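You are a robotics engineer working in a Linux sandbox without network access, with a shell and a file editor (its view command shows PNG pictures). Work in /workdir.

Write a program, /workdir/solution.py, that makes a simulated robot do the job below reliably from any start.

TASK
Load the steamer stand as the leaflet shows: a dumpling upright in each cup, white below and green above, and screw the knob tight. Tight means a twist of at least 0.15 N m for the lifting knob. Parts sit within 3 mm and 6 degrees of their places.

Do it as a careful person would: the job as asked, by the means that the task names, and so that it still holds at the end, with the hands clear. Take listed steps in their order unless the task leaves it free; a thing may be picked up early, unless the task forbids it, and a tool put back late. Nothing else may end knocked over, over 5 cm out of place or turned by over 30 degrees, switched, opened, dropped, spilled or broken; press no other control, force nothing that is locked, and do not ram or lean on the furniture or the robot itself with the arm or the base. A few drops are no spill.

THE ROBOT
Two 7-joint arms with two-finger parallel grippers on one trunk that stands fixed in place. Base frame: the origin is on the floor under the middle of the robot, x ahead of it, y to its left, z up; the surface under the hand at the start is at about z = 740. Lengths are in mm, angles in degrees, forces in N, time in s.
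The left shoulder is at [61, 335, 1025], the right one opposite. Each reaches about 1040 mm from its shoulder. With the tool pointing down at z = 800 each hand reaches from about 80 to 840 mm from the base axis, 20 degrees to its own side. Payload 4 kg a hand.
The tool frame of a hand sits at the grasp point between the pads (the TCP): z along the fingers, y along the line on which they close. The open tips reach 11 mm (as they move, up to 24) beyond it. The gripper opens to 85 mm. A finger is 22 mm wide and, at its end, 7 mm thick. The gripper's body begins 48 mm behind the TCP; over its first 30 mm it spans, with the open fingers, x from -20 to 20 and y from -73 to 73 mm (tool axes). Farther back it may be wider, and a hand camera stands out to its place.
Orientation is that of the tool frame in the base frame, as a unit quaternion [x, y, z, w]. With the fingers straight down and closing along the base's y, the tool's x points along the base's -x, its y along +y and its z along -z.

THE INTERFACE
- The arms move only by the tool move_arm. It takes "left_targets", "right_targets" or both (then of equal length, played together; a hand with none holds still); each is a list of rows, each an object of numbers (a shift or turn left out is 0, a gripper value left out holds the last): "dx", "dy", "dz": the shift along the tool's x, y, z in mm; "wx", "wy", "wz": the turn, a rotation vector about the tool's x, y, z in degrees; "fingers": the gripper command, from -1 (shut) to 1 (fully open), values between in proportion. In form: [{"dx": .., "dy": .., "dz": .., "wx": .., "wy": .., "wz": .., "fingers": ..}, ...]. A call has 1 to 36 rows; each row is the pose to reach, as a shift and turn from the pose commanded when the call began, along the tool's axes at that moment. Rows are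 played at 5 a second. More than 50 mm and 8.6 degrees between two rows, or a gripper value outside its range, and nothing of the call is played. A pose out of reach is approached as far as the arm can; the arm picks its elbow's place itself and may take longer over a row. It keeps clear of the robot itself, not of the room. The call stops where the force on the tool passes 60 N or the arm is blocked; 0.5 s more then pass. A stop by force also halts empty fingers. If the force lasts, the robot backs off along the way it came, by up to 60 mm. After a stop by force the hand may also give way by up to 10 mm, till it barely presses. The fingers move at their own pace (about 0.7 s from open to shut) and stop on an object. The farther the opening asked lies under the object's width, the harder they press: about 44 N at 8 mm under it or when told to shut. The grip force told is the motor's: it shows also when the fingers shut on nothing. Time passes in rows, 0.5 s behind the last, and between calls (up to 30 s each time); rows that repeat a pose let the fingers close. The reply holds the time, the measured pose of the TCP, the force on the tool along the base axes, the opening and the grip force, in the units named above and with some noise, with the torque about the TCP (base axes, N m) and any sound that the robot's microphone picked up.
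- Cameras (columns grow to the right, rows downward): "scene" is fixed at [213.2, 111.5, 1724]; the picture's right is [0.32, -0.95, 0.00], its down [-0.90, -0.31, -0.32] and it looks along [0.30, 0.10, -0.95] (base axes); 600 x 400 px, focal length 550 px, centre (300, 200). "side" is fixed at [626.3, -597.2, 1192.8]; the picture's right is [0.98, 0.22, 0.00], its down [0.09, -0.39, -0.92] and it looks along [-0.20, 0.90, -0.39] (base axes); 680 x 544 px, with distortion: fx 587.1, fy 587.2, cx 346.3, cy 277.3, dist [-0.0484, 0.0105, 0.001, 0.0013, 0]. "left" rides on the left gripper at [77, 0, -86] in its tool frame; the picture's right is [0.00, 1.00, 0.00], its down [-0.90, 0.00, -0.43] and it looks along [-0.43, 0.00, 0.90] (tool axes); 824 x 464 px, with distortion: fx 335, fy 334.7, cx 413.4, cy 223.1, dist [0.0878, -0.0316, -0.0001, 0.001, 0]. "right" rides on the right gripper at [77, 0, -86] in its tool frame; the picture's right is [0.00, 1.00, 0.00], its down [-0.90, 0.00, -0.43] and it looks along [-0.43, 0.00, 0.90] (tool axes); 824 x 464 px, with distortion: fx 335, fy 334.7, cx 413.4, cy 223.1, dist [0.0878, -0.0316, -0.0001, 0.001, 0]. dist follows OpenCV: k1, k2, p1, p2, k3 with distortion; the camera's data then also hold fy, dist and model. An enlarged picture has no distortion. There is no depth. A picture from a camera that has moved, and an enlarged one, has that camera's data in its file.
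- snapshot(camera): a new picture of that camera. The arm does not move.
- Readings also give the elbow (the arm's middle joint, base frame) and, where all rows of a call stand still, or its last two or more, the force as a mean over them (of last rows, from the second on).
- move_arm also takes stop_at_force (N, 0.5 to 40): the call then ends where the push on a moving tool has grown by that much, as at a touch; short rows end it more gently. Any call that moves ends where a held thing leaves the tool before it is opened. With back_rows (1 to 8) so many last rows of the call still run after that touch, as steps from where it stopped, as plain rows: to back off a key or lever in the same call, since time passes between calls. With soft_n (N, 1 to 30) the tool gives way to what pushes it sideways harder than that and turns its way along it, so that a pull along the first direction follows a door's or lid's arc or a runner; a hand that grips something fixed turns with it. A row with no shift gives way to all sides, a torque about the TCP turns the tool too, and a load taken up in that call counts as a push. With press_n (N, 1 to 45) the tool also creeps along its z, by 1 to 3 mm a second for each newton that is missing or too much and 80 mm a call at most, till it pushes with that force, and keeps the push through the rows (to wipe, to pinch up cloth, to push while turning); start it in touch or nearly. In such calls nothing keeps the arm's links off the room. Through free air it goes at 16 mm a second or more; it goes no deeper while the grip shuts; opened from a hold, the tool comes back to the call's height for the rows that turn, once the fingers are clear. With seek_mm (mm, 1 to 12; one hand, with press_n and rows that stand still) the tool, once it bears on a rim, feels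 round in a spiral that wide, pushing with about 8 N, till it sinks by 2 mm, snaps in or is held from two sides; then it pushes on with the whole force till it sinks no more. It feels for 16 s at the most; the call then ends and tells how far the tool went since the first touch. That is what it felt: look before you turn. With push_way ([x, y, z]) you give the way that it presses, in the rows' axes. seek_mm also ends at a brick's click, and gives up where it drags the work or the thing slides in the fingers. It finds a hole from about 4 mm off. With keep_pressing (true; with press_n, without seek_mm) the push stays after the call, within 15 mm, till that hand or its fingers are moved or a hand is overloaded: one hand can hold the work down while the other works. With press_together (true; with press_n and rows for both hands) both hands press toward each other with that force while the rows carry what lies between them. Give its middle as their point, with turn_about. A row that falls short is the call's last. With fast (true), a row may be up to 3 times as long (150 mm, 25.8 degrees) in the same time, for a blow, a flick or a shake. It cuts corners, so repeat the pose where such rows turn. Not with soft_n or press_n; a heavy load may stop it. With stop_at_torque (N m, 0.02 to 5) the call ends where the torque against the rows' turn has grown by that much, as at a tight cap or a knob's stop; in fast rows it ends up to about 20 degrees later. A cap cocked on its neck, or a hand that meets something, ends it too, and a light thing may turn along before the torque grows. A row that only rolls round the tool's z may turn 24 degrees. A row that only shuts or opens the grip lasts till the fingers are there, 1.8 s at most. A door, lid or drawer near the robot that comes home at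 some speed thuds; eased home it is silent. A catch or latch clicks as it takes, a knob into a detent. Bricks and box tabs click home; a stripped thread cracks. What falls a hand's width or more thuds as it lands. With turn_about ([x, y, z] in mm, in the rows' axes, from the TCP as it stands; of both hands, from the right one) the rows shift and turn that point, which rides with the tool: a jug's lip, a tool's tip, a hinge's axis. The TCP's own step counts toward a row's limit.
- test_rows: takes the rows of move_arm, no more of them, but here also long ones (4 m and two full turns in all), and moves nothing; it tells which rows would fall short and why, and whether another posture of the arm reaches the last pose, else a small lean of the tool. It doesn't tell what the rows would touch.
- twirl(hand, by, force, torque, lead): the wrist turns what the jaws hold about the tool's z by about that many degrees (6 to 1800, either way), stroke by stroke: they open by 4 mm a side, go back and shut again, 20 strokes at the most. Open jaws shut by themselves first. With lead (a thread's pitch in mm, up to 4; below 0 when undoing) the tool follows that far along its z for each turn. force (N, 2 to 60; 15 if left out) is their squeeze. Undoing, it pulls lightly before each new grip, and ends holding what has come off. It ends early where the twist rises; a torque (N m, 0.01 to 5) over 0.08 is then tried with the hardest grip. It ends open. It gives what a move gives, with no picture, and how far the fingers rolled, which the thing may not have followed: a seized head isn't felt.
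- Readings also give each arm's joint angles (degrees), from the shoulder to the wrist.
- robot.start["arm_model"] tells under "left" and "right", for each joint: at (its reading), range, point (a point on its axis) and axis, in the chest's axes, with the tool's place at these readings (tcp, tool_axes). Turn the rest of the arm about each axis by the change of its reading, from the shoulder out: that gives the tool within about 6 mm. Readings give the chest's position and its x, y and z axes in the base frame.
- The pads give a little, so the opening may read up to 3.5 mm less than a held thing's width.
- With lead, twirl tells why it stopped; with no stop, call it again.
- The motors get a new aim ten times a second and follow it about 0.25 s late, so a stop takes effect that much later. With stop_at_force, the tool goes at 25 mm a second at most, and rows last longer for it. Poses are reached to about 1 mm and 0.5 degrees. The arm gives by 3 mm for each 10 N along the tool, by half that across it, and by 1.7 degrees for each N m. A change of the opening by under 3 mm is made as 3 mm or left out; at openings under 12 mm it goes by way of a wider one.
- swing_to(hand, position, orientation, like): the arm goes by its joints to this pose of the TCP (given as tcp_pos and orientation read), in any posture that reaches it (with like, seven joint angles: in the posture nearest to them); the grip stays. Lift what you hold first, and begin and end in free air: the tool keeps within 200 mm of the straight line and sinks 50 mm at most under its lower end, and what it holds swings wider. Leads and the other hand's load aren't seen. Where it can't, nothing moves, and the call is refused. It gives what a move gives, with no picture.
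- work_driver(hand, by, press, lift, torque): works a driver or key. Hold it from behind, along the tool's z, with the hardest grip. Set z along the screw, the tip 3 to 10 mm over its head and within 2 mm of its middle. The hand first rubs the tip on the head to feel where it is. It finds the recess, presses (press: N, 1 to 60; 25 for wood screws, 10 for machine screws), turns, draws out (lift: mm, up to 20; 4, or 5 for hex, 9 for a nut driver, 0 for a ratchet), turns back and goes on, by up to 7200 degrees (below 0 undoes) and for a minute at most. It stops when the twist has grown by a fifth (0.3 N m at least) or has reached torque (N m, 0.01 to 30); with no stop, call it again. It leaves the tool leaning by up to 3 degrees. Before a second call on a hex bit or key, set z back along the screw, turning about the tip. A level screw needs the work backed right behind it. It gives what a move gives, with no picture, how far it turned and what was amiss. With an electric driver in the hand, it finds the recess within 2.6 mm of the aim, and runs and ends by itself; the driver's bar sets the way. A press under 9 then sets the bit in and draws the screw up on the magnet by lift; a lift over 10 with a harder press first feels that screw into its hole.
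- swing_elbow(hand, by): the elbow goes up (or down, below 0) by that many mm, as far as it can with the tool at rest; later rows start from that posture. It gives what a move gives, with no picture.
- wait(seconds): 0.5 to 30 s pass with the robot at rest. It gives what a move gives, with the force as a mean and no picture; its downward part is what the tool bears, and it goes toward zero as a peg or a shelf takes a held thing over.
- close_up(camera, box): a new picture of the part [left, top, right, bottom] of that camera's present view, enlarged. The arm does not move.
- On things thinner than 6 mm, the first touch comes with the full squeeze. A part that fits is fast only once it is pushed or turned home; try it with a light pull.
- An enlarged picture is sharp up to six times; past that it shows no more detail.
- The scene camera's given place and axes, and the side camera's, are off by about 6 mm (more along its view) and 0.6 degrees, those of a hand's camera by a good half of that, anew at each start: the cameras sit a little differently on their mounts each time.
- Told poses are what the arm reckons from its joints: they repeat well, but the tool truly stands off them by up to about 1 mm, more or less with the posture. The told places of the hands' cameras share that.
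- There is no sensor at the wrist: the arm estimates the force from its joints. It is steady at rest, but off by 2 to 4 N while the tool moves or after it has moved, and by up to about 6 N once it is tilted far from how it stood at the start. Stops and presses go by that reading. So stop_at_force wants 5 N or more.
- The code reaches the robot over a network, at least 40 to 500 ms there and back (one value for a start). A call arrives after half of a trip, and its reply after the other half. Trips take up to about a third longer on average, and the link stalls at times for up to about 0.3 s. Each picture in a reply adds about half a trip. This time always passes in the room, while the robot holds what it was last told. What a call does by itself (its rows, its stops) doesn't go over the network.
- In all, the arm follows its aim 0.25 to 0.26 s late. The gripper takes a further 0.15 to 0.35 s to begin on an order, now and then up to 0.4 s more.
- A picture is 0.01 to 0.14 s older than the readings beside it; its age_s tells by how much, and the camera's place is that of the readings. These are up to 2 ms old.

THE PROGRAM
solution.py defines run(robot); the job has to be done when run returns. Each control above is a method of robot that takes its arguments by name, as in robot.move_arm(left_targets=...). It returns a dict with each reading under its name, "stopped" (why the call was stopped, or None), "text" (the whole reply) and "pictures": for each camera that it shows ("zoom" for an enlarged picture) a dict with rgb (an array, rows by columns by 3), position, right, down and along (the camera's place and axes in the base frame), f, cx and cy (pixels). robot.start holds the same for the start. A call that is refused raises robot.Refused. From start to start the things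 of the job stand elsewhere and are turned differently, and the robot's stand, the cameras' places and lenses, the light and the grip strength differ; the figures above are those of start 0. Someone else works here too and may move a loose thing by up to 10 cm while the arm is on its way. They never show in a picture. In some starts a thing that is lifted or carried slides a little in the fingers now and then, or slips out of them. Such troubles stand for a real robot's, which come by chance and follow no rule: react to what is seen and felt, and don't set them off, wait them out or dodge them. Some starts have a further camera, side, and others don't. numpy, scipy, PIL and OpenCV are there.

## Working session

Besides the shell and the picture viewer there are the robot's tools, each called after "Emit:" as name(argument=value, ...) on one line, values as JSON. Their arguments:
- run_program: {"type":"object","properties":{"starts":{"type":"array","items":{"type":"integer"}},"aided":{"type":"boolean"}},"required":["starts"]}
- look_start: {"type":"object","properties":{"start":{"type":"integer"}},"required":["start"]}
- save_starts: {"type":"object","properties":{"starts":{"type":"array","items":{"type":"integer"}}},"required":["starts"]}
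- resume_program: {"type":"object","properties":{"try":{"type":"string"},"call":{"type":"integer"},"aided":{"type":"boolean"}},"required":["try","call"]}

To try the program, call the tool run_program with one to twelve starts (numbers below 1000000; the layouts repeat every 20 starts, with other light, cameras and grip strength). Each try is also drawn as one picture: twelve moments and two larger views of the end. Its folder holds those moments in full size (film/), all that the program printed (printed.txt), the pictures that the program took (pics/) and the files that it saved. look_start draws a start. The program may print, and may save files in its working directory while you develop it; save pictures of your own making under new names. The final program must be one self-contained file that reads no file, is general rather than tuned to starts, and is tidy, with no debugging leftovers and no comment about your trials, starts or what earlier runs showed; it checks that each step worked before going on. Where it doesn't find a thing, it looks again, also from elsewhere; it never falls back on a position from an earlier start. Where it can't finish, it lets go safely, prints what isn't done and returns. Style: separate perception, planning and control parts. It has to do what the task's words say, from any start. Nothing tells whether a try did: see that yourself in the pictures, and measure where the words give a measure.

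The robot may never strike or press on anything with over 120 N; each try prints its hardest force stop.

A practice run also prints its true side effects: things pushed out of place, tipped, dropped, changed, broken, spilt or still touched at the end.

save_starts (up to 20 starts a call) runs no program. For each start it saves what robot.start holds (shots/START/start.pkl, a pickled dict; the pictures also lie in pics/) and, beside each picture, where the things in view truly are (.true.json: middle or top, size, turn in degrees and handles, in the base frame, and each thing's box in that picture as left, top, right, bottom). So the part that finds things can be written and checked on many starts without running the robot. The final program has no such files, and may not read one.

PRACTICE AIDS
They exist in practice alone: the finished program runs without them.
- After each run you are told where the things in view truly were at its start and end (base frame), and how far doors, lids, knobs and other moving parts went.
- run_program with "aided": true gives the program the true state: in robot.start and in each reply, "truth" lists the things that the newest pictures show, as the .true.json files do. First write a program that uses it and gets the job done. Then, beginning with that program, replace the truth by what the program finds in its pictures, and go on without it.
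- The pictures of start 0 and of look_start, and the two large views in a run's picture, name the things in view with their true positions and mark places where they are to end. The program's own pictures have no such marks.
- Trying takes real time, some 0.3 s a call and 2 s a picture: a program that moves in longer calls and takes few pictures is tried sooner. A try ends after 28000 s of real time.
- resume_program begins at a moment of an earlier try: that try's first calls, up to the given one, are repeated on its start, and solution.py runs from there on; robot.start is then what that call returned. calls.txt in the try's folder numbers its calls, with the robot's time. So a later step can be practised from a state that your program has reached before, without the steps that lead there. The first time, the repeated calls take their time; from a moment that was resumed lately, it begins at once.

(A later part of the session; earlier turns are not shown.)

```bash
cd /workdir; ls; cat build.sh; wc -l src/*; cat src/a_model.py src/b1_view.py
```

```text
__pycache__
base_dev.py
build.sh
cache
cam_dev.py
ds.py
kin_dev.py
lib_dev.py
mont.py
pics
rep.sh
runs
shots
solution.py
src
start0
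t1.py
t10.py
t11.py
t12.py
t13.py
t14.py
t15.py
t16.py
t17.py
t18.py
t19.py
t2.py
t20.py
t21.py
t22.py
t23.py
t24.py
t25.py
t26.py
t27.py
t28.py
t29.py
t3.py
t30.py
t31.py
t32.py
t33.py
t34.py
t4.py
t5.py
t6.py
t7.py
t8.py
t9.py
t9b.py
#!/bin/bash
cd /workdir/src
if [ "$1" = final ]; then cat a_*.py b*.py c_*.py d_*.py e_*.py > ../solution.py; else cat a_*.py b*.py c_*.py d_*.py e_*.py x_dev.py > ../solution.py; fi
cd .. && python -c "import solution" && wc -l solution.py
  226 src/a_model.py
  209 src/b1_view.py
  131 src/b2_outline.py
   30 src/b3_pleats.py
   52 src/b3b_fallen.py
  197 src/b4_survey.py
  273 src/c_plan.py
   98 src/d_control.py
  415 src/e_job.py
   58 src/x_dev.py
 1689 total
"""Load the dumpling steamer stand in the leaflet's order and tighten its knob.

The left arm does the work, guided by its hand camera. Lengths are in mm and
angles in degrees. A pose is a 4 x 4 matrix; a part's pose has its origin in the
middle of the part's underside and its z along the part's axis.
"""
import functools
import itertools
import math
from dataclasses import dataclass

import cv2
import numpy as np
from scipy import ndimage
from scipy.optimize import least_squares
from scipy.spatial import KDTree
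from scipy.spatial.transform import Rotation

# =============================================================================
# Models of the parts and of the hand
# =============================================================================


@dataclass(frozen=True)
class Shape:
    """A round part: convex bodies as (height, radius) profiles, and sharp rings on its end faces."""
    bodies: tuple
    rings: tuple = ()


@dataclass(frozen=True, eq=False)
class Kind:
    """A sort of part, and how the fingers take it."""
    name: str
    shape: Shape
    radius: float
    height: float
    pinch_height: float  # of the pinched spot over the part's underside
    pinch_depth: float   # of that spot behind the fingertips
    width: float         # opening that holds the part
    opening: float       # opening that clears the part


@dataclass(eq=False)
class Part:
    """A thing of some kind, where it was last seen."""
    kind: Kind
    pose: np.ndarray

    @property
    def middle(self):
        return carry(self.pose, self.kind.height / 2 * UP)


def tube(height):
    return Shape((((0, 10), (height, 10)),), ((height, 10), (height, 5.4), (0, 10), (0, 5.4)))


DISC = Shape((((8, 61.7),),))
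DISH = Shape((((9, 83), (21, 84)),))
MUSHROOM = Shape((((0, 9), (15.5, 8.7), (29.5, 7.8)),
                  ((29.5, 7.8), (36.5, 15.9), (47, 15.8), (49, 14.1), (50, 13))))
PURSE = Shape((((0, 13), (3, 17.4), (6, 19.5), (9, 20), (12, 19.6), (15, 18.5), (18, 17), (21, 14.4),
                (25, 9.4), (30, 5)),))

STAND = Kind("stand", DISC, 62.0, 12.0, 0.0, 0.0, 0.0, 0.0)
PLATE = Kind("plate", DISH, 84.0, 21.0, 16.0, 5.5, 3.3, 15.0)
SHORT_SLEEVE = Kind("short sleeve", tube(21), 10.0, 21.0, 15.0, 6.0, 19.2, 31.0)
LONG_SLEEVE = Kind("long sleeve", tube(35), 10.0, 35.0, 27.0, 8.0, 19.2, 31.0)
KNOB = Kind("knob", MUSHROOM, 16.0, 50.0, 42.5, 6.5, 31.8, 45.0)
WHITE = Kind("white dumpling", PURSE, 20.0, 30.0, 10.5, 4.0, 36.2, 49.0)
GREEN = Kind("green dumpling", PURSE, 20.0, 30.0, 10.5, 4.0, 36.2, 49.0)
SLEEVES = (SHORT_SLEEVE, LONG_SLEEVE)
DUMPLINGS = (WHITE, GREEN)
STEPS = (SHORT_SLEEVE, PLATE, *[WHITE] * 4, LONG_SLEEVE, PLATE, *[GREEN] * 4, KNOB)

PLACE_TOLERANCE, TURN_TOLERANCE = 3.0, 6.0
NOMINAL_TABLE = 740.0
BOARD_HEIGHT, CLUTTER_HEIGHT, LEAFLET_LEAN = 8.0, 55.0, 28.0
POST_RADIUS, POST_HEIGHT = 4.0, 106.0
RIM_RADIUS, FLOOR_HEIGHT, HUB_HEIGHT, CUP_HEIGHT = 82.7, 9.8, 12.0, 2.0
THREAD_PITCH, THREAD_LENGTH = 1.25, 7.3
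BELLY = np.array([0.0, 0.0, 12.0])
PLEATED_TOP = ((26.8, 7.2), (25.6, 8.7), (24.3, 10.3), (22.8, 12.0), (21.3, 14.0))
CUPS = np.array([(34, 34, CUP_HEIGHT), (-34, -34, CUP_HEIGHT),
                 (34, -34, CUP_HEIGHT), (-34, 34, CUP_HEIGHT)], float)
VENTS = np.array([(a * c - b * s, a * s + b * c, FLOOR_HEIGHT)
                  for c, s in ((1, 0), (0, 1), (-1, 0), (0, -1))
                  for a, b in ((58, 0), (66, -7), (66, 7), (74, -14), (74, 0), (74, 14))], float)

UP = np.array([0.0, 0.0, 1.0])
LEVEL = np.eye(3)[:2]
TOOL_DOWN = np.diag([-1.0, 1.0, -1.0])
FULL_OPENING = 85.0
CAMERA, GAZE = np.array([77.0, 0.0, -86.0]), np.array([-0.25, 0.0, 0.97])
WRIST_LENGTH = 310.0


def pose(position=(0, 0, 0), rotation=np.eye(3)):
    matrix = np.eye(4)
    matrix[:3, :3], matrix[:3, 3] = rotation, position
    return matrix


def carry(matrix, points):
    """Express points, given in a pose's own axes, in the pose's parent frame."""
    return np.asarray(points, float) @ matrix[:3, :3].T + matrix[:3, 3]


def shifted(matrix, shift):
    return pose(matrix[:3, 3] + shift, matrix[:3, :3])


def at_height(matrix, z):
    return shifted(matrix, (z - matrix[2, 3]) * UP)


def turn(vector):
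    return Rotation.from_rotvec(vector, degrees=True).as_matrix()


def unit(vector):
    return vector / np.linalg.norm(vector, axis=-1, keepdims=True)


def heading(angle):
    return np.array([math.cos(math.radians(angle)), math.sin(math.radians(angle)), 0.0])


def bearing(vector):
    return math.degrees(math.atan2(vector[1], vector[0]))


def wrap(angle, period=360.0):
    return (angle + period / 2) % period - period / 2


def tilt(matrix):
    return math.degrees(math.acos(np.clip(matrix[2, 2], -1.0, 1.0)))


def levelling(axis):
    """The least rotation that brings an axis upright."""
    return Rotation.align_vectors([UP], [axis])[0].as_matrix()


def apart(a, b):
    """Horizontal distance between two poses."""
    return float(np.linalg.norm(a[:2, 3] - b[:2, 3]))


def difference(a, b, axis_only=False):
    """The distance between two poses, and the angle between them or between their z axes."""
    change = np.linalg.inv(a) @ b
    angle = tilt(change) if axis_only else math.degrees(Rotation.from_matrix(change[:3, :3]).magnitude())
    return float(np.linalg.norm(change[:3, 3])), angle


def tool_pose(position, yaw, pitch=0.0, roll=0.0):
    """Fingers down; a positive pitch swings the hand camera over the fingertips."""
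    lean = Rotation.from_euler("ZYX", [yaw, pitch, roll], degrees=True).as_matrix()
    return pose(position, lean @ TOOL_DOWN)


def tool_angles(tool):
    return Rotation.from_matrix(tool[:3, :3] @ TOOL_DOWN).as_euler("ZYX", degrees=True)


def tip_reach(opening):
    """How far the fingertips stand beyond the TCP; they swing on a linkage."""
    return math.sqrt(57.15 ** 2 - (opening / 2 - 5.0) ** 2) - 33.0


def hand_boxes(opening):
    """Boxes (x, y and z ranges in the tool frame) that together cover the hand."""
    tip, gap = tip_reach(opening), opening / 2
    finger = [((-11, 11), (gap, gap + 7), (tip - 37, tip - 3)),
              ((-7, 7), (gap, gap + 7), (tip - 3, tip)),
              ((-8, 8), (gap + 7, gap + 13), (tip - 37, tip - 7)),
              ((-14, 14), (gap, gap + 18), (tip - 48, tip - 35)),
              ((-14, 14), (gap + 18, gap + 35), (tip - 62, tip - 40)),
              ((-18, 18), (30, 63 + gap / 4), (-80, tip - 62))]
    other = [(x, (-y[1], -y[0]), z) for x, y, z in finger]
    body = [((-20, 20), (-30, 30), (-95, -48)),
            ((-54, -30), (-17, 17), (-120, -78)),
            ((60, 98), (-13, 13), (-116, -80)),
            ((-38, 38), (-38, 38), (-135, -95)),
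            ((-38, 80), (-43, 43), (-165, -135)),
            ((-48, 48), (-48, 48), (-240, -165)),
            ((-58, 58), (-58, 58), (-WRIST_LENGTH, -240))]
    return finger + other + body


class Linkage:
    """An arm's chain of joints."""

    def __init__(self, start, side):
        model, chest = start["arm_model"][side], np.array(start["chest position"])
        self.rest, self.limits = np.array(model["at"]), np.array(model["range"])
        self.points, self.axes = np.array(model["point"]) + chest, unit(np.array(model["axis"]))
        self.tool = pose(np.array(model["tcp"]) + chest, np.array(model["tool_axes"]).T)
        self.shoulder = self.points[1]

    def forward(self, joints):
        """The tool's pose, and each joint's place."""
        link, points = np.eye(4), []
        for point, rotation in zip(self.points, turn(self.axes * (joints - self.rest)[:, None])):
            points.append(carry(link, point))
            link = link @ pose(point - rotation @ point, rotation)
        return link @ self.tool, np.array(points)

    def posture(self, tool):
        """The joints that bring the tool to a pose with the elbow at its highest; None if out of reach."""
        facing = bearing(tool[:3, 3] - WRIST_LENGTH * tool[:3, 2] - self.shoulder)
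        joints = np.array([0.0, 30.0, 0.0, 90.0, 0.0, 60.0, 0.0])
        joints[0] = wrap(facing - bearing(self.forward(joints)[0][:3, 3] - self.shoulder)) * self.axes[0, 2]
        joints[6] = wrap(tool_angles(tool)[0] - tool_angles(self.forward(joints)[0])[0]) * np.sign(self.axes[6, 2])

        def misfit(joints):
            reached, points = self.forward(joints)
            twist = Rotation.from_matrix(reached[:3, :3] @ tool[:3, :3].T).as_rotvec(degrees=True)
            return np.r_[reached[:3, 3] - tool[:3, 3], 5.0 * twist, (points[3] - self.shoulder) @ heading(facing + 90)]

        low, high = self.limits.T + [[2.0], [-2.0]]
        solution = least_squares(misfit, np.clip(joints, low + 1, high - 1), bounds=(low, high), max_nfev=30)
        return solution.x if np.abs(solution.fun[:6]).max() < 2.0 else None

# =============================================================================
# Perception
# =============================================================================


class View:
    """A picture of the hand camera, with the geometry to measure in it."""

    def __init__(self, picture, tool, opening, mount_error):
        axes = np.array([picture["right"], picture["down"], picture["along"]], float).T
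        self.told = pose(picture["position"], Rotation.from_matrix(axes).as_matrix())
        self.mount_error = mount_error
        self.focal = np.array([picture["f"], picture.get("fy", picture["f"])], float)
        self.centre = np.array([picture["cx"], picture["cy"]], float)
        self.distortion = np.asarray(picture.get("dist", np.zeros(5)), float)
        self.rgb = picture["rgb"].astype(np.float32)
        self.free = self._free_of_hand(tool, opening)

    @property
    def pose(self):
        return self.told @ self.mount_error

    @property
    def position(self):
        return self.pose[:3, 3]

    def project(self, points, camera=None):
        """Pixels of points; those outside the lens's field land far off the picture."""
        camera = self.pose if camera is None else camera
        local = (points - camera[:3, 3]) @ camera[:3, :3]
        depth = np.maximum(local[..., 2], 1e-3)
        x, y = local[..., 0] / depth, local[..., 1] / depth
        k1, k2, p1, p2, k3 = self.distortion
        r2 = np.minimum(x * x + y * y, 2.4)
        gain = 1 + r2 * (k1 + r2 * (k2 + r2 * k3))
        bent = np.stack([x * gain + 2 * p1 * x * y + p2 * (r2 + 2 * x * x),
                         y * gain + p1 * (r2 + 2 * y * y) + 2 * p2 * x * y], -1)
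        return np.clip(bent * self.focal + self.centre, -9e3, 9e3)

    def scale(self, point):
        """Pixels to the millimetre at a point."""
        return self.focal[0] / max((point - self.position) @ self.pose[:3, 2], 20.0)

    def smoothed(self, point, blur):
        """The picture, blurred by so many millimetres as measured at a point."""
        return cv2.GaussianBlur(self.rgb, (0, 0), max(blur * self.scale(point), 0.6))

    @staticmethod
    def sample(image, pixels, border=cv2.BORDER_REPLICATE):
        grid = pixels.astype(np.float32).reshape(-1, pixels.shape[-2], 2)
        values = cv2.remap(image, grid, None, cv2.INTER_LINEAR, borderMode=border)
        return values.reshape(pixels.shape[:-1] + image.shape[2:])

    def shows(self, pixels):
        return self.sample(self.free, pixels, cv2.BORDER_CONSTANT) > 0.99

    def _free_of_hand(self, tool, opening):
        free = np.ones(self.rgb.shape[:2], np.float32)
        for box in hand_boxes(opening):
            if box[2][1] > -70:
                axes = [np.linspace(low - 0.5, high + 0.5, 5) for low, high in box]
                points = carry(tool, np.stack(np.meshgrid(*axes), -1).reshape(-1, 3))
                ahead = (points - self.position) @ self.pose[:3, 2] > 15.0
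                hull = cv2.convexHull(self.project(points[ahead]).round().astype(np.int32))
                cv2.fillConvexPoly(free, hull, 0.0)
        return free


class Chart:
    """A regular grid on a plane, on which pictures can be laid out flat."""

    def __init__(self, plane, low, high, step):
        self.plane, self.low, self.step = plane, np.asarray(low, float), step
        x, y = (np.arange(a, b, step) for a, b in zip(low, high))
        self.points = carry(plane, np.stack(np.meshgrid(x, y, 0.0), -1)[:, :, 0])

    def flat(self, view):
        """A view's colours on the grid, and where it shows the grid."""
        pixels = view.project(self.points)
        image = view.smoothed(self.points.mean((0, 1)), self.step / 2.5)
        return view.sample(image, pixels), view.shows(pixels)

    def place(self, cells):
        """Plane coordinates of (row, column) cells."""
        return self.low + self.step * np.asarray(cells, float)[..., ::-1]


def peaks(image, spacing, least):
    """(Row, column) of an image's local maxima, strongest first."""
    cells = np.argwhere((image >= ndimage.maximum_filter(image, spacing)) & (image > least))
    return cells[np.argsort(-image[tuple(cells.T)])]


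def nudged(where, change):
    """A pose shifted and turned along its own axes."""
    return where @ pose(change[:3], turn(change[3:]))


# ----- Plates, by the pattern of their vents ---------------------------------

def dark_spots(view, chart):
    """Plane coordinates of what looks like vents on a chart."""
    rgb, shown = chart.flat(view)
    grey = rgb.mean(2)
    size = int(5.5 / chart.step) | 1
    ground = cv2.morphologyEx(grey, cv2.MORPH_CLOSE, cv2.getStructuringElement(cv2.MORPH_ELLIPSE, (size, size)))
    depth = cv2.GaussianBlur((ground - grey) / (ground + 20.0), (0, 0), 0.8 / chart.step)
    cells = peaks(depth * ndimage.binary_erosion(shown, iterations=size // 2), size, 0.13)[:400]
    if not len(cells):
        return np.zeros((0, 2))
    angles = np.radians(np.arange(0, 360, 30))
    around = cells[:, None] + 3.6 / chart.step * np.stack([np.sin(angles), np.cos(angles)], -1)
    lone = View.sample(depth, around[..., ::-1]).max(1) < 0.6 * depth[tuple(cells.T)]
    offsets = np.argwhere(np.ones((size, size))) - size // 2
    patches = cells[lone, None] + offsets
    weights = depth[patches[..., 0], patches[..., 1]]
    weights = np.maximum(weights - 0.5 * weights.max(1, keepdims=True), 0.0)
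    return chart.place((patches * weights[..., None]).sum(1) / weights.sum(1)[:, None])


def vent_groups(spots):
    """Each six spots that form a triangle of vents: their indices, and the plate's pose in the spots' plane."""
    tree, groups = KDTree(spots), []
    for apex, near in zip(spots, tree.query_ball_point(spots, 14.0)):
        for a, b in itertools.permutations(spots[near] - apex, 2):
            if a[0] * b[1] - a[1] * b[0] > 60.0 and np.linalg.norm(a - b) > np.linalg.norm([a, b], axis=1).max():
                gaps, members = tree.query(apex + [0 * a, a, b, 2 * a, a + b, 2 * b])
                if gaps.max() < 2.0:
                    middle = pose(np.r_[spots[members].mean(0), 0.0], turn(bearing(a + b) * UP))
                    groups.append((members, middle @ pose(-VENTS[:6].mean(0))))
    return groups


def fit_vents(view, plate, vents, pixels):
    """A plate's pose, refined in all six ways so that some of its vents fall on some pixels."""
    def misfit(change):
        where = nudged(plate, change)
        errors = (view.project(carry(where, vents)) - pixels).ravel() / view.scale(where[:3, 3])
        return np.r_[errors, 0.02 * change[3:5]]

    return nudged(plate, least_squares(misfit, np.zeros(6), loss="soft_l1", f_scale=0.15, max_nfev=40).x)


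def match_vents(view, plate, pixels, gate):
    """The vents of a plate that fall near one of some pixels, and those pixels."""
    gaps, nearest = KDTree(pixels).query(view.project(carry(plate, VENTS)))
    matched = gaps < gate * view.scale(plate[:3, 3])
    return VENTS[matched], pixels[nearest[matched]]


def spot_pixels(view, chart, spots):
    return view.project(carry(chart.plane, np.c_[spots, np.zeros(len(spots))]))


def vent_sightings(view, plate):
    """The vents that a view shows where a plate's pose puts them, and their pixels."""
    chart = Chart(plate @ pose(FLOOR_HEIGHT * UP), (-88, -88), (88, 88), 0.4)
    return match_vents(view, plate, spot_pixels(view, chart, dark_spots(view, chart)), 1.2)


def plates_on(view, chart):
    """Poses of the plates whose floors lie about in a chart's plane; best seen first."""
    spots = dark_spots(view, chart)
    pixels, groups, options = spot_pixels(view, chart, spots), vent_groups(spots), []
    for members, seed in groups:
        vents, seen = [VENTS[:6]], [pixels[members]]
        for others, other in groups:
            angle = bearing(other[:3, 0]) - bearing(seed[:3, 0])
            quarter = round(angle / 90.0) % 4
            if quarter and apart(seed, other) < 45.0 and abs(wrap(angle, 90.0)) < 25.0:
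                vents.append(VENTS[6 * quarter:6 * quarter + 6])
                seen.append(pixels[others])
        plate = fit_vents(view, chart.plane @ seed, np.vstack(vents), np.vstack(seen))
        for gate in (3.0, 1.5):
            plate = fit_vents(view, plate, *match_vents(view, plate, pixels, gate))
        options.append((len(match_vents(view, plate, pixels, 0.8)[0]), plate))
    plates = []
    for count, plate in sorted(options, key=lambda option: -option[0]):
        if count >= 10 and all(apart(plate, other) > 30.0 for other in plates):
            plates.append(plate)
    return [fit_vents(view, plate, *vent_sightings(view, plate)) for plate in plates]


def find_plate(view, expected, reach):
    """A plate within some reach of an expected pose, turned as nearly like it as its symmetry allows."""
    half = PLATE.radius + reach + 15.0
    chart = Chart(expected @ pose(FLOOR_HEIGHT * UP), (-half, -half), (half, half), 0.6)
    for plate in plates_on(view, chart):
        if difference(expected, plate)[0] < reach:
            return min((plate @ pose(rotation=turn(quarter * UP)) for quarter in (0, 90, 180, 270)),
                       key=lambda turned: difference(expected, turned)[1])
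    return None


def calibrate(sightings):
    """The hand camera's error on its mount and a level plate's pose, from (camera, plate) poses as told and seen."""
    def models(values):
        return nudged(np.eye(4), values[:6]), pose(values[6:9], turn(values[9] * UP))

    def misfit(values):
        error, plate = models(values)
        gaps = [np.linalg.inv(plate) @ camera @ error @ np.linalg.inv(camera) @ seen for camera, seen in sightings]
        twists = Rotation.from_matrix([gap[:3, :3] for gap in gaps]).as_rotvec(degrees=True)
        return np.r_[np.ravel([gap[:3, 3] for gap in gaps]), 2.5 * twists.ravel(), 0.08 * values[:3], values[3:6]]

    first = sightings[0][1]
    solution = least_squares(misfit, np.r_[np.zeros(6), first[:3, 3], bearing(first[:3, 0])])
    return *models(solution.x), float(np.abs(solution.fun).max())
```

```bash
cd /workdir; cat src/b2_outline.py src/b3_pleats.py src/b3b_fallen.py
```

```text
# ----- Round parts, by their outlines ----------------------------------------

def circle(height, radius, count=72):
    angles = np.linspace(0, 2 * np.pi, count, endpoint=False)
    return np.stack([radius * np.cos(angles), radius * np.sin(angles), np.full(count, float(height))], -1)


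def edge_field(image, blur, faint=0.08):
    """Edge strength from 0 to 1, as a vector at twice the edge normal's angle."""
    gx, gy = (cv2.Sobel(image, cv2.CV_32F, dx, 1 - dx) / 8.0 for dx in (1, 0))
    field = np.stack([(gx * gx - gy * gy).sum(2), 2 * (gx * gy).sum(2)], -1)
    size = np.linalg.norm(field, axis=2) + 1e-9
    contrast = np.sqrt(size) * 1.5 * math.hypot(blur, 1.0) / (image.mean(2) + 25.0)
    return field * (contrast / (contrast + faint) / size)[..., None]


def doubled(normals):
    x, y = normals[..., 0], normals[..., 1]
    return np.stack([x * x - y * y, 2 * x * y], -1)


class Outline:
    """The edges that a view should show of a part: points in the part's axes, normals in the picture."""

    def __init__(self, view, kind, where):
        self.view, self.scale = view, view.scale(carry(where, kind.height / 2 * UP))
        spacing = max(kind.radius / 25.0, 0.9) * self.scale
        clouds = [np.vstack([circle(*ring) for ring in body]) for body in kind.shape.bodies]
        pixels = [view.project(carry(where, cloud)).astype(np.float32) for cloud in clouds]
        corners = [cv2.convexHull(spots, returnPoints=False)[:, 0] for spots in pixels]
        loops = [(cloud[hull], [spots[other] for spots, other in zip(pixels, corners) if other is not hull])
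                 for cloud, hull in zip(clouds, corners)]
        eye = carry(np.linalg.inv(where), view.position)[2]
        loops += [(circle(height, radius), []) for height, radius in kind.shape.rings
                  if (eye > height + 20.0 if height else eye < -20.0)]
        points, normals = [], []
        for loop, covers in loops:
            loop = np.vstack([loop, loop[:1]])
            run = np.r_[0, np.linalg.norm(np.diff(view.project(carry(where, loop)), axis=0), axis=1).cumsum()]
            stops = np.linspace(0, run[-1], int(np.clip(run[-1] / spacing, 8, 200)), endpoint=False)
            loop = np.stack([np.interp(stops, run, values) for values in loop.T], -1)
            spots = view.project(carry(where, loop))
            along = unit(np.roll(spots, -1, 0) - np.roll(spots, 1, 0) + 1e-9)
            bare = [all(cv2.pointPolygonTest(cover, tuple(spot), False) < 0 for cover in covers) for spot in spots]
            points.append(loop[bare])
            normals.append(along[bare, ::-1] * (1, -1))
        self.points, self.normals = np.vstack(points), np.vstack(normals)

    def scores(self, field, where, shifts):
        """Sums of the edge evidence and of the points in sight, for each shift of the part."""
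        pixels = self.view.project(carry(where, self.points) + shifts[:, None])
        shown = self.view.shows(pixels)
        evidence = (self.view.sample(field, pixels) * doubled(self.normals)).sum(2)
        return (evidence * shown).sum(1), shown.sum(1)

    def edges(self, image, where, reach):
        """The pixels of the picture's edges next to the points, and how clear each is."""
        offsets = np.linspace(-reach, reach, 25) * self.scale
        pixels = self.view.project(carry(where, self.points))
        lines = pixels[:, None] + offsets[:, None] * self.normals[:, None]
        colours = self.view.sample(image, lines)
        slope = np.linalg.norm(np.gradient(colours, axis=1), axis=2) / (offsets[1] - offsets[0]) * self.scale
        crest = (slope[:, 1:-1] >= slope[:, :-2]) & (slope[:, 1:-1] > slope[:, 2:])
        nearness = np.exp(-2.0 * np.linspace(-1, 1, 25)[1:-1] ** 2)
        best = np.argmax(slope[:, 1:-1] * crest * nearness, axis=1) + 1
        before, top, after = (slope[np.arange(len(best)), best + step] for step in (-1, 0, 1))
        fine = np.clip((before - after) / np.minimum(2 * (before - 2 * top + after), -1e-6), -0.5, 0.5)
        contrast = top / (colours.mean((1, 2)) + 25.0)
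        clearness = contrast / (contrast + 0.15) * crest.any(1) * self.view.shows(lines).all(1)
        return pixels + np.interp(best + fine, np.arange(25), offsets)[:, None] * self.normals, clearness


@dataclass
class Fit:
    """A part's pose as found in pictures, and the share of its outline that they bear out."""
    pose: np.ndarray
    support: float


def outline_evidence(views, kind, where, shifts):
    """How well the views' edges bear out a part's outline, for each shift of a pose."""
    evidence, count, full = 0.0, 0.0, 0.0
    for view in views:
        outline = Outline(view, kind, where)
        field = edge_field(view.smoothed(where[:3, 3], 0.5), 0.5 * outline.scale)
        sums = outline.scores(field, where, shifts)
        evidence, count, full = evidence + sums[0], count + sums[1], full + len(outline.points)
    return evidence / (count + 0.25 * full)


def search_outline(views, kind, where, shifts):
    """The best of some shifts of a pose, by the edges that the views show."""
    return shifted(where, shifts[np.argmax(outline_evidence(views, kind, where, shifts))])


def fit_outline(views, kind, where, slides, swings=(), pivot=None):
    """Refine a pose by shifts along some directions and turns about some axes through a pivot."""
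    ways = np.array([np.r_[way, 0, 0, 0] for way in slides] + [np.r_[0, 0, 0, way] for way in swings], float)
    pivot = carry(where, kind.height / 2 * UP) if pivot is None else pivot
    start, change = where, np.zeros(len(ways))
    images = [view.smoothed(pivot, 0.25) for view in views]

    def moved(change):
        step = change @ ways
        return pose(pivot + step[:3], turn(step[3:])) @ pose(-pivot) @ start

    for reach in (2.5, 1.6, 1.2):
        outlines = [Outline(view, kind, where) for view in views]
        found = [outline.edges(image, where, reach) for outline, image in zip(outlines, images)]
        clearness = np.concatenate([clear for _, clear in found])

        def gaps(change):
            where = moved(change)
            return np.concatenate([((outline.view.project(carry(where, outline.points)) - pixels)
                                    * outline.normals).sum(1) / outline.scale
                                   for outline, (pixels, _) in zip(outlines, found)])

        change = least_squares(lambda change: np.r_[clearness * gaps(change), 0.03 * change], change,
                               loss="cauchy", f_scale=0.08 * reach, max_nfev=15).x
        where = moved(change)
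    in_sight = max(np.count_nonzero(clearness), 0.3 * len(clearness))
    return Fit(where, float((clearness * np.exp(-(gaps(change) / 0.7) ** 2)).sum() / in_sight))


def grid(directions, reach, step=1.0):
    """Shifts that fill a ball of some reach, along given directions."""
    steps = np.arange(-math.floor(reach / step), math.floor(reach / step) + 1) * step
    shifts = np.stack(np.meshgrid(*[steps] * len(directions)), -1).reshape(-1, len(directions)) @ np.array(directions)
    return shifts[np.linalg.norm(shifts, axis=1) <= reach]


# ----- Dumplings, by their pleats as well -------------------------------------

def pleat_model():
    """Points on a dumpling's top, the way that creases run there, and the surface's normals."""
    outward, level = circle(0.0, 1.0, 36), np.tile(UP, (36, 1))
    rings = [(circle(29.3, 5.2, 36), np.cross(UP, outward), level),
             (circle(30.0, 3.2, 36), outward, level)]
    rings += [(circle(height, radius, 36), unit(outward - 0.9 * UP), unit(0.9 * outward + UP))
              for height, radius in PLEATED_TOP]
    return [np.vstack(values) for values in zip(*rings)]


def pleat_evidence(view, where, shifts):
    """How well a view's creases bear out a dumpling, for each shift of a pose."""
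    points, runs, normals = pleat_model()
    points, runs, normals = carry(where, points), runs @ where[:3, :3].T, normals @ where[:3, :3].T
    along = unit(view.project(points + 0.5 * runs) - view.project(points) + 1e-9)
    field = edge_field(view.smoothed(where[:3, 3], 0.35), 0.35 * view.scale(where[:3, 3]), 0.025)
    pixels = view.project(points + shifts[:, None])
    facing = np.clip(3.0 * (normals * unit(view.position - points)).sum(1) - 0.6, 0.0, 1.0) * view.shows(pixels)
    evidence = -(facing * (view.sample(field, pixels) * doubled(along)).sum(2)).sum(1)
    return evidence / (facing.sum(1) + 0.15 * len(points))


def search_dumpling(view, where, shifts):
    """The best of some shifts of a dumpling's pose, by its outline and its pleats together."""
    evidence = outline_evidence([view], WHITE, where, shifts) + pleat_evidence(view, where, shifts)
    return Fit(shifted(where, shifts[np.argmax(evidence)]), float(evidence.max()))


# ----- Parts in any attitude, from several sides ------------------------------

def attitudes(kind):
    """Rotations that lean a part's axis every way, finely enough for its length."""
    step = 22.5 if kind in DUMPLINGS else 15.0
    return [turn(way * UP) @ turn((0.0, lean, 0.0))
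            for lean in np.arange(0.0, 91.0 if kind in SLEEVES else 181.0, step)
            for way in np.linspace(0, 360, max(round(360 * math.sin(math.radians(lean)) / step), 1), endpoint=False)]


def centred(kind, middle, rotation):
    return pose(middle, rotation) @ pose(-kind.height / 2 * UP)


def sweep_outlines(view, kind, poses, shifts):
    """Rough edge evidence in a view for each of some poses about one middle, and for each shift of them."""
    middle = carry(poses[0], kind.height / 2 * UP)
    scale, centre = view.scale(middle), view.project(middle)
    shrink = min(1.2 / scale, 1.0)
    field = edge_field(view.smoothed(middle, 0.8), 0.8 * scale) * view.free[..., None]
    field = cv2.resize(field, None, fx=shrink, fy=shrink, interpolation=cv2.INTER_AREA)
    spots = (view.project(middle + shifts)[None] + 0.5) * shrink - 0.5
    for where in poses:
        outline = Outline(view, kind, where)
        cells = np.round((view.project(carry(where, outline.points)) - centre) * shrink).astype(int)
        half = np.abs(cells).max()
        kernel = np.zeros((2 * half + 1, 2 * half + 1, 2), np.float32)
        np.add.at(kernel, (cells[:, 1] + half, cells[:, 0] + half), doubled(outline.normals) / len(cells))
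        match = sum(cv2.filter2D(field[..., n], -1, kernel[..., n], borderType=cv2.BORDER_CONSTANT) for n in (0, 1))
        yield view.sample(match, spots, cv2.BORDER_CONSTANT)[0]


def fit_freely(views, kind, where):
    """A pose refined in all ways; the pleats of a dumpling add to its support."""
    for _ in range(2):
        fit = fit_outline(views, kind, where, np.eye(3), where[:3, :2].T)
        where = fit.pose
    if kind in DUMPLINGS:
        fit.support += np.mean([pleat_evidence(view, where, np.zeros((1, 3))) for view in views])
    return fit


def search_fallen(views, kind, centre, shifts):
    """The best fit of a part that may lean any way, with its middle near a centre plus one of some shifts."""
    poses, options = [centred(kind, centre, rotation) for rotation in attitudes(kind)], []
    for where, *evidence in zip(poses, *[sweep_outlines(view, kind, poses, shifts) for view in views]):
        total = np.sum(evidence, axis=0)
        options.append((total.max(), shifted(where, shifts[np.argmax(total)])))
    likely = options[:1] + sorted(options[1:], key=lambda option: -option[0])[:10]
    return max((fit_freely(views, kind, where) for _, where in likely), key=lambda fit: fit.support)
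```

```bash
cd /workdir; cat src/b4_survey.py
```

```text
# ----- Close measurements of a part whose place is roughly known -------------

LEAST_SUPPORT, DUMPLING_SUPPORT = 0.38, 0.58


def slid_to(view, kind, where, floor):
    """A pose that looks the same in a view but stands at another height."""
    ray = carry(where, kind.height / 2 * UP) - view.position
    return shifted(where, ray * (floor - where[2, 3]) / ray[2])


def measure_standing(view, kind, guess, floors=()):
    """A part that stands near a guess, at the same height or at that of a floor that suits it clearly better."""
    starts = [guess] + [slid_to(view, kind, guess, floor) for floor in floors if abs(floor - guess[2, 3]) > 3.0]
    fits = [fit_outline([view], kind, search_outline([view], kind, start, grid(LEVEL, 8.0)), LEVEL) for start in starts]
    return max(fits, key=lambda fit: fit.support + 0.08 * (fit is fits[0]))


def measure_height(views, kind, guess):
    """The pose of an upright part that may stand higher or lower than a guess."""
    return fit_outline(views, kind, search_outline(views, kind, guess, grid([UP], 10.0)), np.eye(3)).pose


def measure_held(view, kind, tool, opening, guess):
    """A part between the pads, which may have slid along them or swung about the line on which they close."""
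    x, y, z = tool[:3, :3].T
    if kind in DUMPLINGS:
        side = unit(np.cross(y, guess[:3, 2]))
        guess = pose(guess[:3, 3], np.column_stack([side, np.cross(guess[:3, 2], side), guess[:3, 2]]))
        squash = np.diag([1.0, min((opening + 1.7) / (2 * kind.radius), 1.0), 1.0, 1.0])
        fit = search_dumpling(view, guess @ squash, grid([side], 8.0, 0.5))
        return Fit(fit.pose @ np.linalg.inv(squash), fit.support)
    pivot, fits = carry(guess, kind.pinch_height * UP), []
    for swing in (0.0, 8.0, -8.0, 16.0, -16.0, 24.0, -24.0):
        start = pose(pivot, turn(swing * y)) @ pose(-pivot) @ guess
        start = search_outline([view], kind, start, grid([x, z], 9.0))
        fits.append(fit_outline([view], kind, fit_outline([view], kind, start, [x, y, z]).pose, [x, y, z], [y]))
        if fits[-1].support > 0.65:
            break
    return max(fits, key=lambda fit: fit.support)


# ----- Colours, and the search of the table ----------------------------------

TABLE_CHART = Chart(pose(NOMINAL_TABLE * UP), (100, -450), (950, 800), 3.0)


class Palette:
    """Tells colours apart by how they differ from the table's wood, which undoes a colour cast."""

    def __init__(self, view):
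        rgb, shown = TABLE_CHART.flat(view)
        tints = self._tint(rgb[shown])
        tints = tints[np.abs(tints[:, 1]) < 0.2]
        self.reference = np.median(tints[tints[:, 0] > np.percentile(tints[:, 0], 93) - 0.15], axis=0)

    @staticmethod
    def _tint(rgb):
        red, green, blue = np.moveaxis(np.log(rgb + 8.0), -1, 0)
        return np.stack([red - blue, green - (red + blue) / 2], -1)

    def _offsets(self, rgb):
        """Warmth and greenness of colours, as against the wood."""
        return np.moveaxis(self._tint(rgb) - self.reference, -1, 0)

    def wood(self, rgb):
        warmth, greenness = self._offsets(rgb)
        return (np.abs(warmth) < 0.22) & (np.abs(greenness) < 0.09)

    def board(self, rgb):
        return self._offsets(rgb)[0] < -0.65

    def like(self, kind, rgb, view):
        """Where colours from a view could belong to a kind of part."""
        warmth, greenness = self._offsets(rgb)
        if kind is GREEN:
            return greenness > 0.13
        grey = (warmth < -0.18) & (greenness < 0.13) & ~self.board(rgb)
        sparse = view.rgb[::8, ::8]
        wood = self.wood(sparse)
        light = rgb.mean(-1) / (np.median(sparse[wood].mean(-1)) if wood.mean() > 0.03 else 0.6 * sparse.mean())
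        if kind is WHITE:
            return grey & (light > 0.9)
        return grey & (light < 0.9) if kind is KNOB else grey


class Room:
    """The table, and what hems it in: a wall at its left end, the leaflet leaning away at the back, clutter."""

    def __init__(self, views, palette):
        wood, board = False, False
        for view in views:
            rgb, shown = TABLE_CHART.flat(view)
            wood = wood | ndimage.binary_opening(shown & palette.wood(rgb) & (rgb.mean(2) > 25), iterations=2)
            board = board | shown & palette.board(rgb)
        cells = np.argwhere(wood & (wood.sum(1, keepdims=True) > 8))
        places = TABLE_CHART.place(cells)
        self.area, self.wall = (places.min(0), places.max(0)), places[:, 1].max()
        hull = cv2.convexHull(cells[:, ::-1].astype(np.int32))
        top = cv2.fillConvexPoly(np.zeros(wood.shape, np.uint8), hull, 1).astype(bool)
        labels, count = ndimage.label(ndimage.binary_opening(top & ~wood & ~board, iterations=3))
        patches = [TABLE_CHART.place(np.argwhere(labels == n + 1)) for n in range(count)]
        sheet = max(patches, key=lambda patch: len(patch) * (patch[:, 0].max() > self.area[1][0] - 100.0))
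        rows = np.unique(sheet[:, 1])
        front = np.array([sheet[sheet[:, 1] == y, 0].min() for y in rows])
        self.leaflet_foot = np.median(front) - 6.0
        self.leaflet_span = rows[front < self.leaflet_foot + 30.0][[0, -1]]
        others = np.vstack([np.zeros((0, 2))] + [patch for patch in patches if patch is not sheet and len(patch) > 400])
        self.covered = np.unique(np.round(others / 20.0), axis=0) * 20.0
        self.clutter = np.zeros((0, 2))

    def explain(self, parts):
        """Count as clutter whatever covers the table and is not one of these parts."""
        unexplained = np.all([np.linalg.norm(self.covered - part.pose[:2, 3], axis=1) > part.kind.radius + 45.0
                              for part in parts], axis=0)
        self.clutter = self.covered[unexplained]

    def on_leaflet(self, point):
        return point[0] > self.leaflet_foot and self.leaflet_span[0] - 60.0 < point[1] < self.leaflet_span[1] + 60.0


def disc(radius):
    size = math.ceil(radius)
    return (np.hypot(*np.mgrid[-size:size + 1, -size:size + 1]) <= radius).astype(np.float32)


def colour_spots(views, palette, kind, height, area):
    """Places at a height where the views show a patch of a kind's colour and size; best first."""
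    chart = Chart(pose(height * UP), *area, 2.0)
    votes, weight = 0.0, 1e-6
    for view in views:
        rgb, shown = chart.flat(view)
        steepness = shown * unit(view.position - chart.points)[..., 2] ** 8
        votes, weight = votes + steepness * palette.like(kind, rgb, view), weight + steepness
    share = (votes / weight).astype(np.float32)
    inner, edge, outer = (disc((kind.radius + more) / chart.step) for more in (-1.0, 3.0, 9.0))
    within, near, far = (cv2.filter2D(share, -1, kernel, borderType=cv2.BORDER_CONSTANT)
                         for kernel in (inner, edge, outer))
    score = within / inner.sum() - (far - near) / (outer.sum() - edge.sum())
    return chart.place(peaks(score, int(kind.radius), 0.2)[:16])


def best_views(views, point, count=2):
    """The views that show a point most nearly from above."""
    showing = [view for view in views if view.shows(view.project(point + circle(0.0, 12.0, 8))).all()]
    return sorted(showing, key=lambda view: -unit(view.position - point)[2])[:count]


def find_standing(views, palette, room, kind, floors):
    """Fits of upright parts of a kind on the table, standing at one of some heights."""
    top = BELLY[2] if kind in DUMPLINGS else kind.height
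    fits = []
    for spot in colour_spots(views, palette, kind, floors[0] + top, room.area):
        seen = np.r_[spot, floors[0] + top]
        witnesses = [] if room.on_leaflet(spot) else best_views(views, seen)
        for floor in floors if witnesses else ():
            ray = seen - witnesses[0].position
            guess = pose(seen + ray * (floor - floors[0]) / ray[2] - top * UP)
            guess = search_outline(witnesses, kind, guess, grid(LEVEL, 7.0))
            fit = fit_outline(witnesses, kind, guess, LEVEL)
            if fit.support > 0.3:
                rise = fit_outline(witnesses, kind, fit.pose, np.eye(3)).pose[2, 3] - floor
                fits.append(Fit(fit.pose, fit.support / (1.0 + (rise / 6.0) ** 2)))
    return fits


def find_plates(views, height, area):
    """Fits of the plates that lie about level at a height within an area."""
    plane, fits = pose((height + FLOOR_HEIGHT) * UP), []
    for view in views:
        low = np.maximum(np.subtract(area[0], PLATE.radius), view.position[:2] - 280.0)
        high = np.minimum(np.add(area[1], PLATE.radius), view.position[:2] + 280.0)
        if np.all(high > low + PLATE.radius):
            fits += [Fit(plate, len(vent_sightings(view, plate)[0]) / len(VENTS))
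                     for plate in plates_on(view, Chart(plane, low, high, 0.6))]
    return fits


def take_stock(views, palette, room, table, wanted, known=()):
    """The wanted parts (kinds, with repeats) that the views show on the table, besides some known ones."""
    options = []
    for kind in set(wanted):
        if kind is PLATE:
            fits = find_plates(views, table, room.area)
        else:
            floors = [table] if kind is STAND else [table + BOARD_HEIGHT, table]
            fits = find_standing(views, palette, room, kind, floors)
        options += [(fit.support, Part(kind, fit.pose)) for fit in fits if fit.support > LEAST_SUPPORT]
    wanted, found = list(wanted), []
    for _, part in sorted(options, key=lambda option: -option[0]):
        if part.kind in wanted and all(apart(part.pose, other.pose) > 0.8 * (part.kind.radius + other.kind.radius)
                                       for other in [*known, *found]):
            wanted.remove(part.kind)
            found.append(part)
    return found
```

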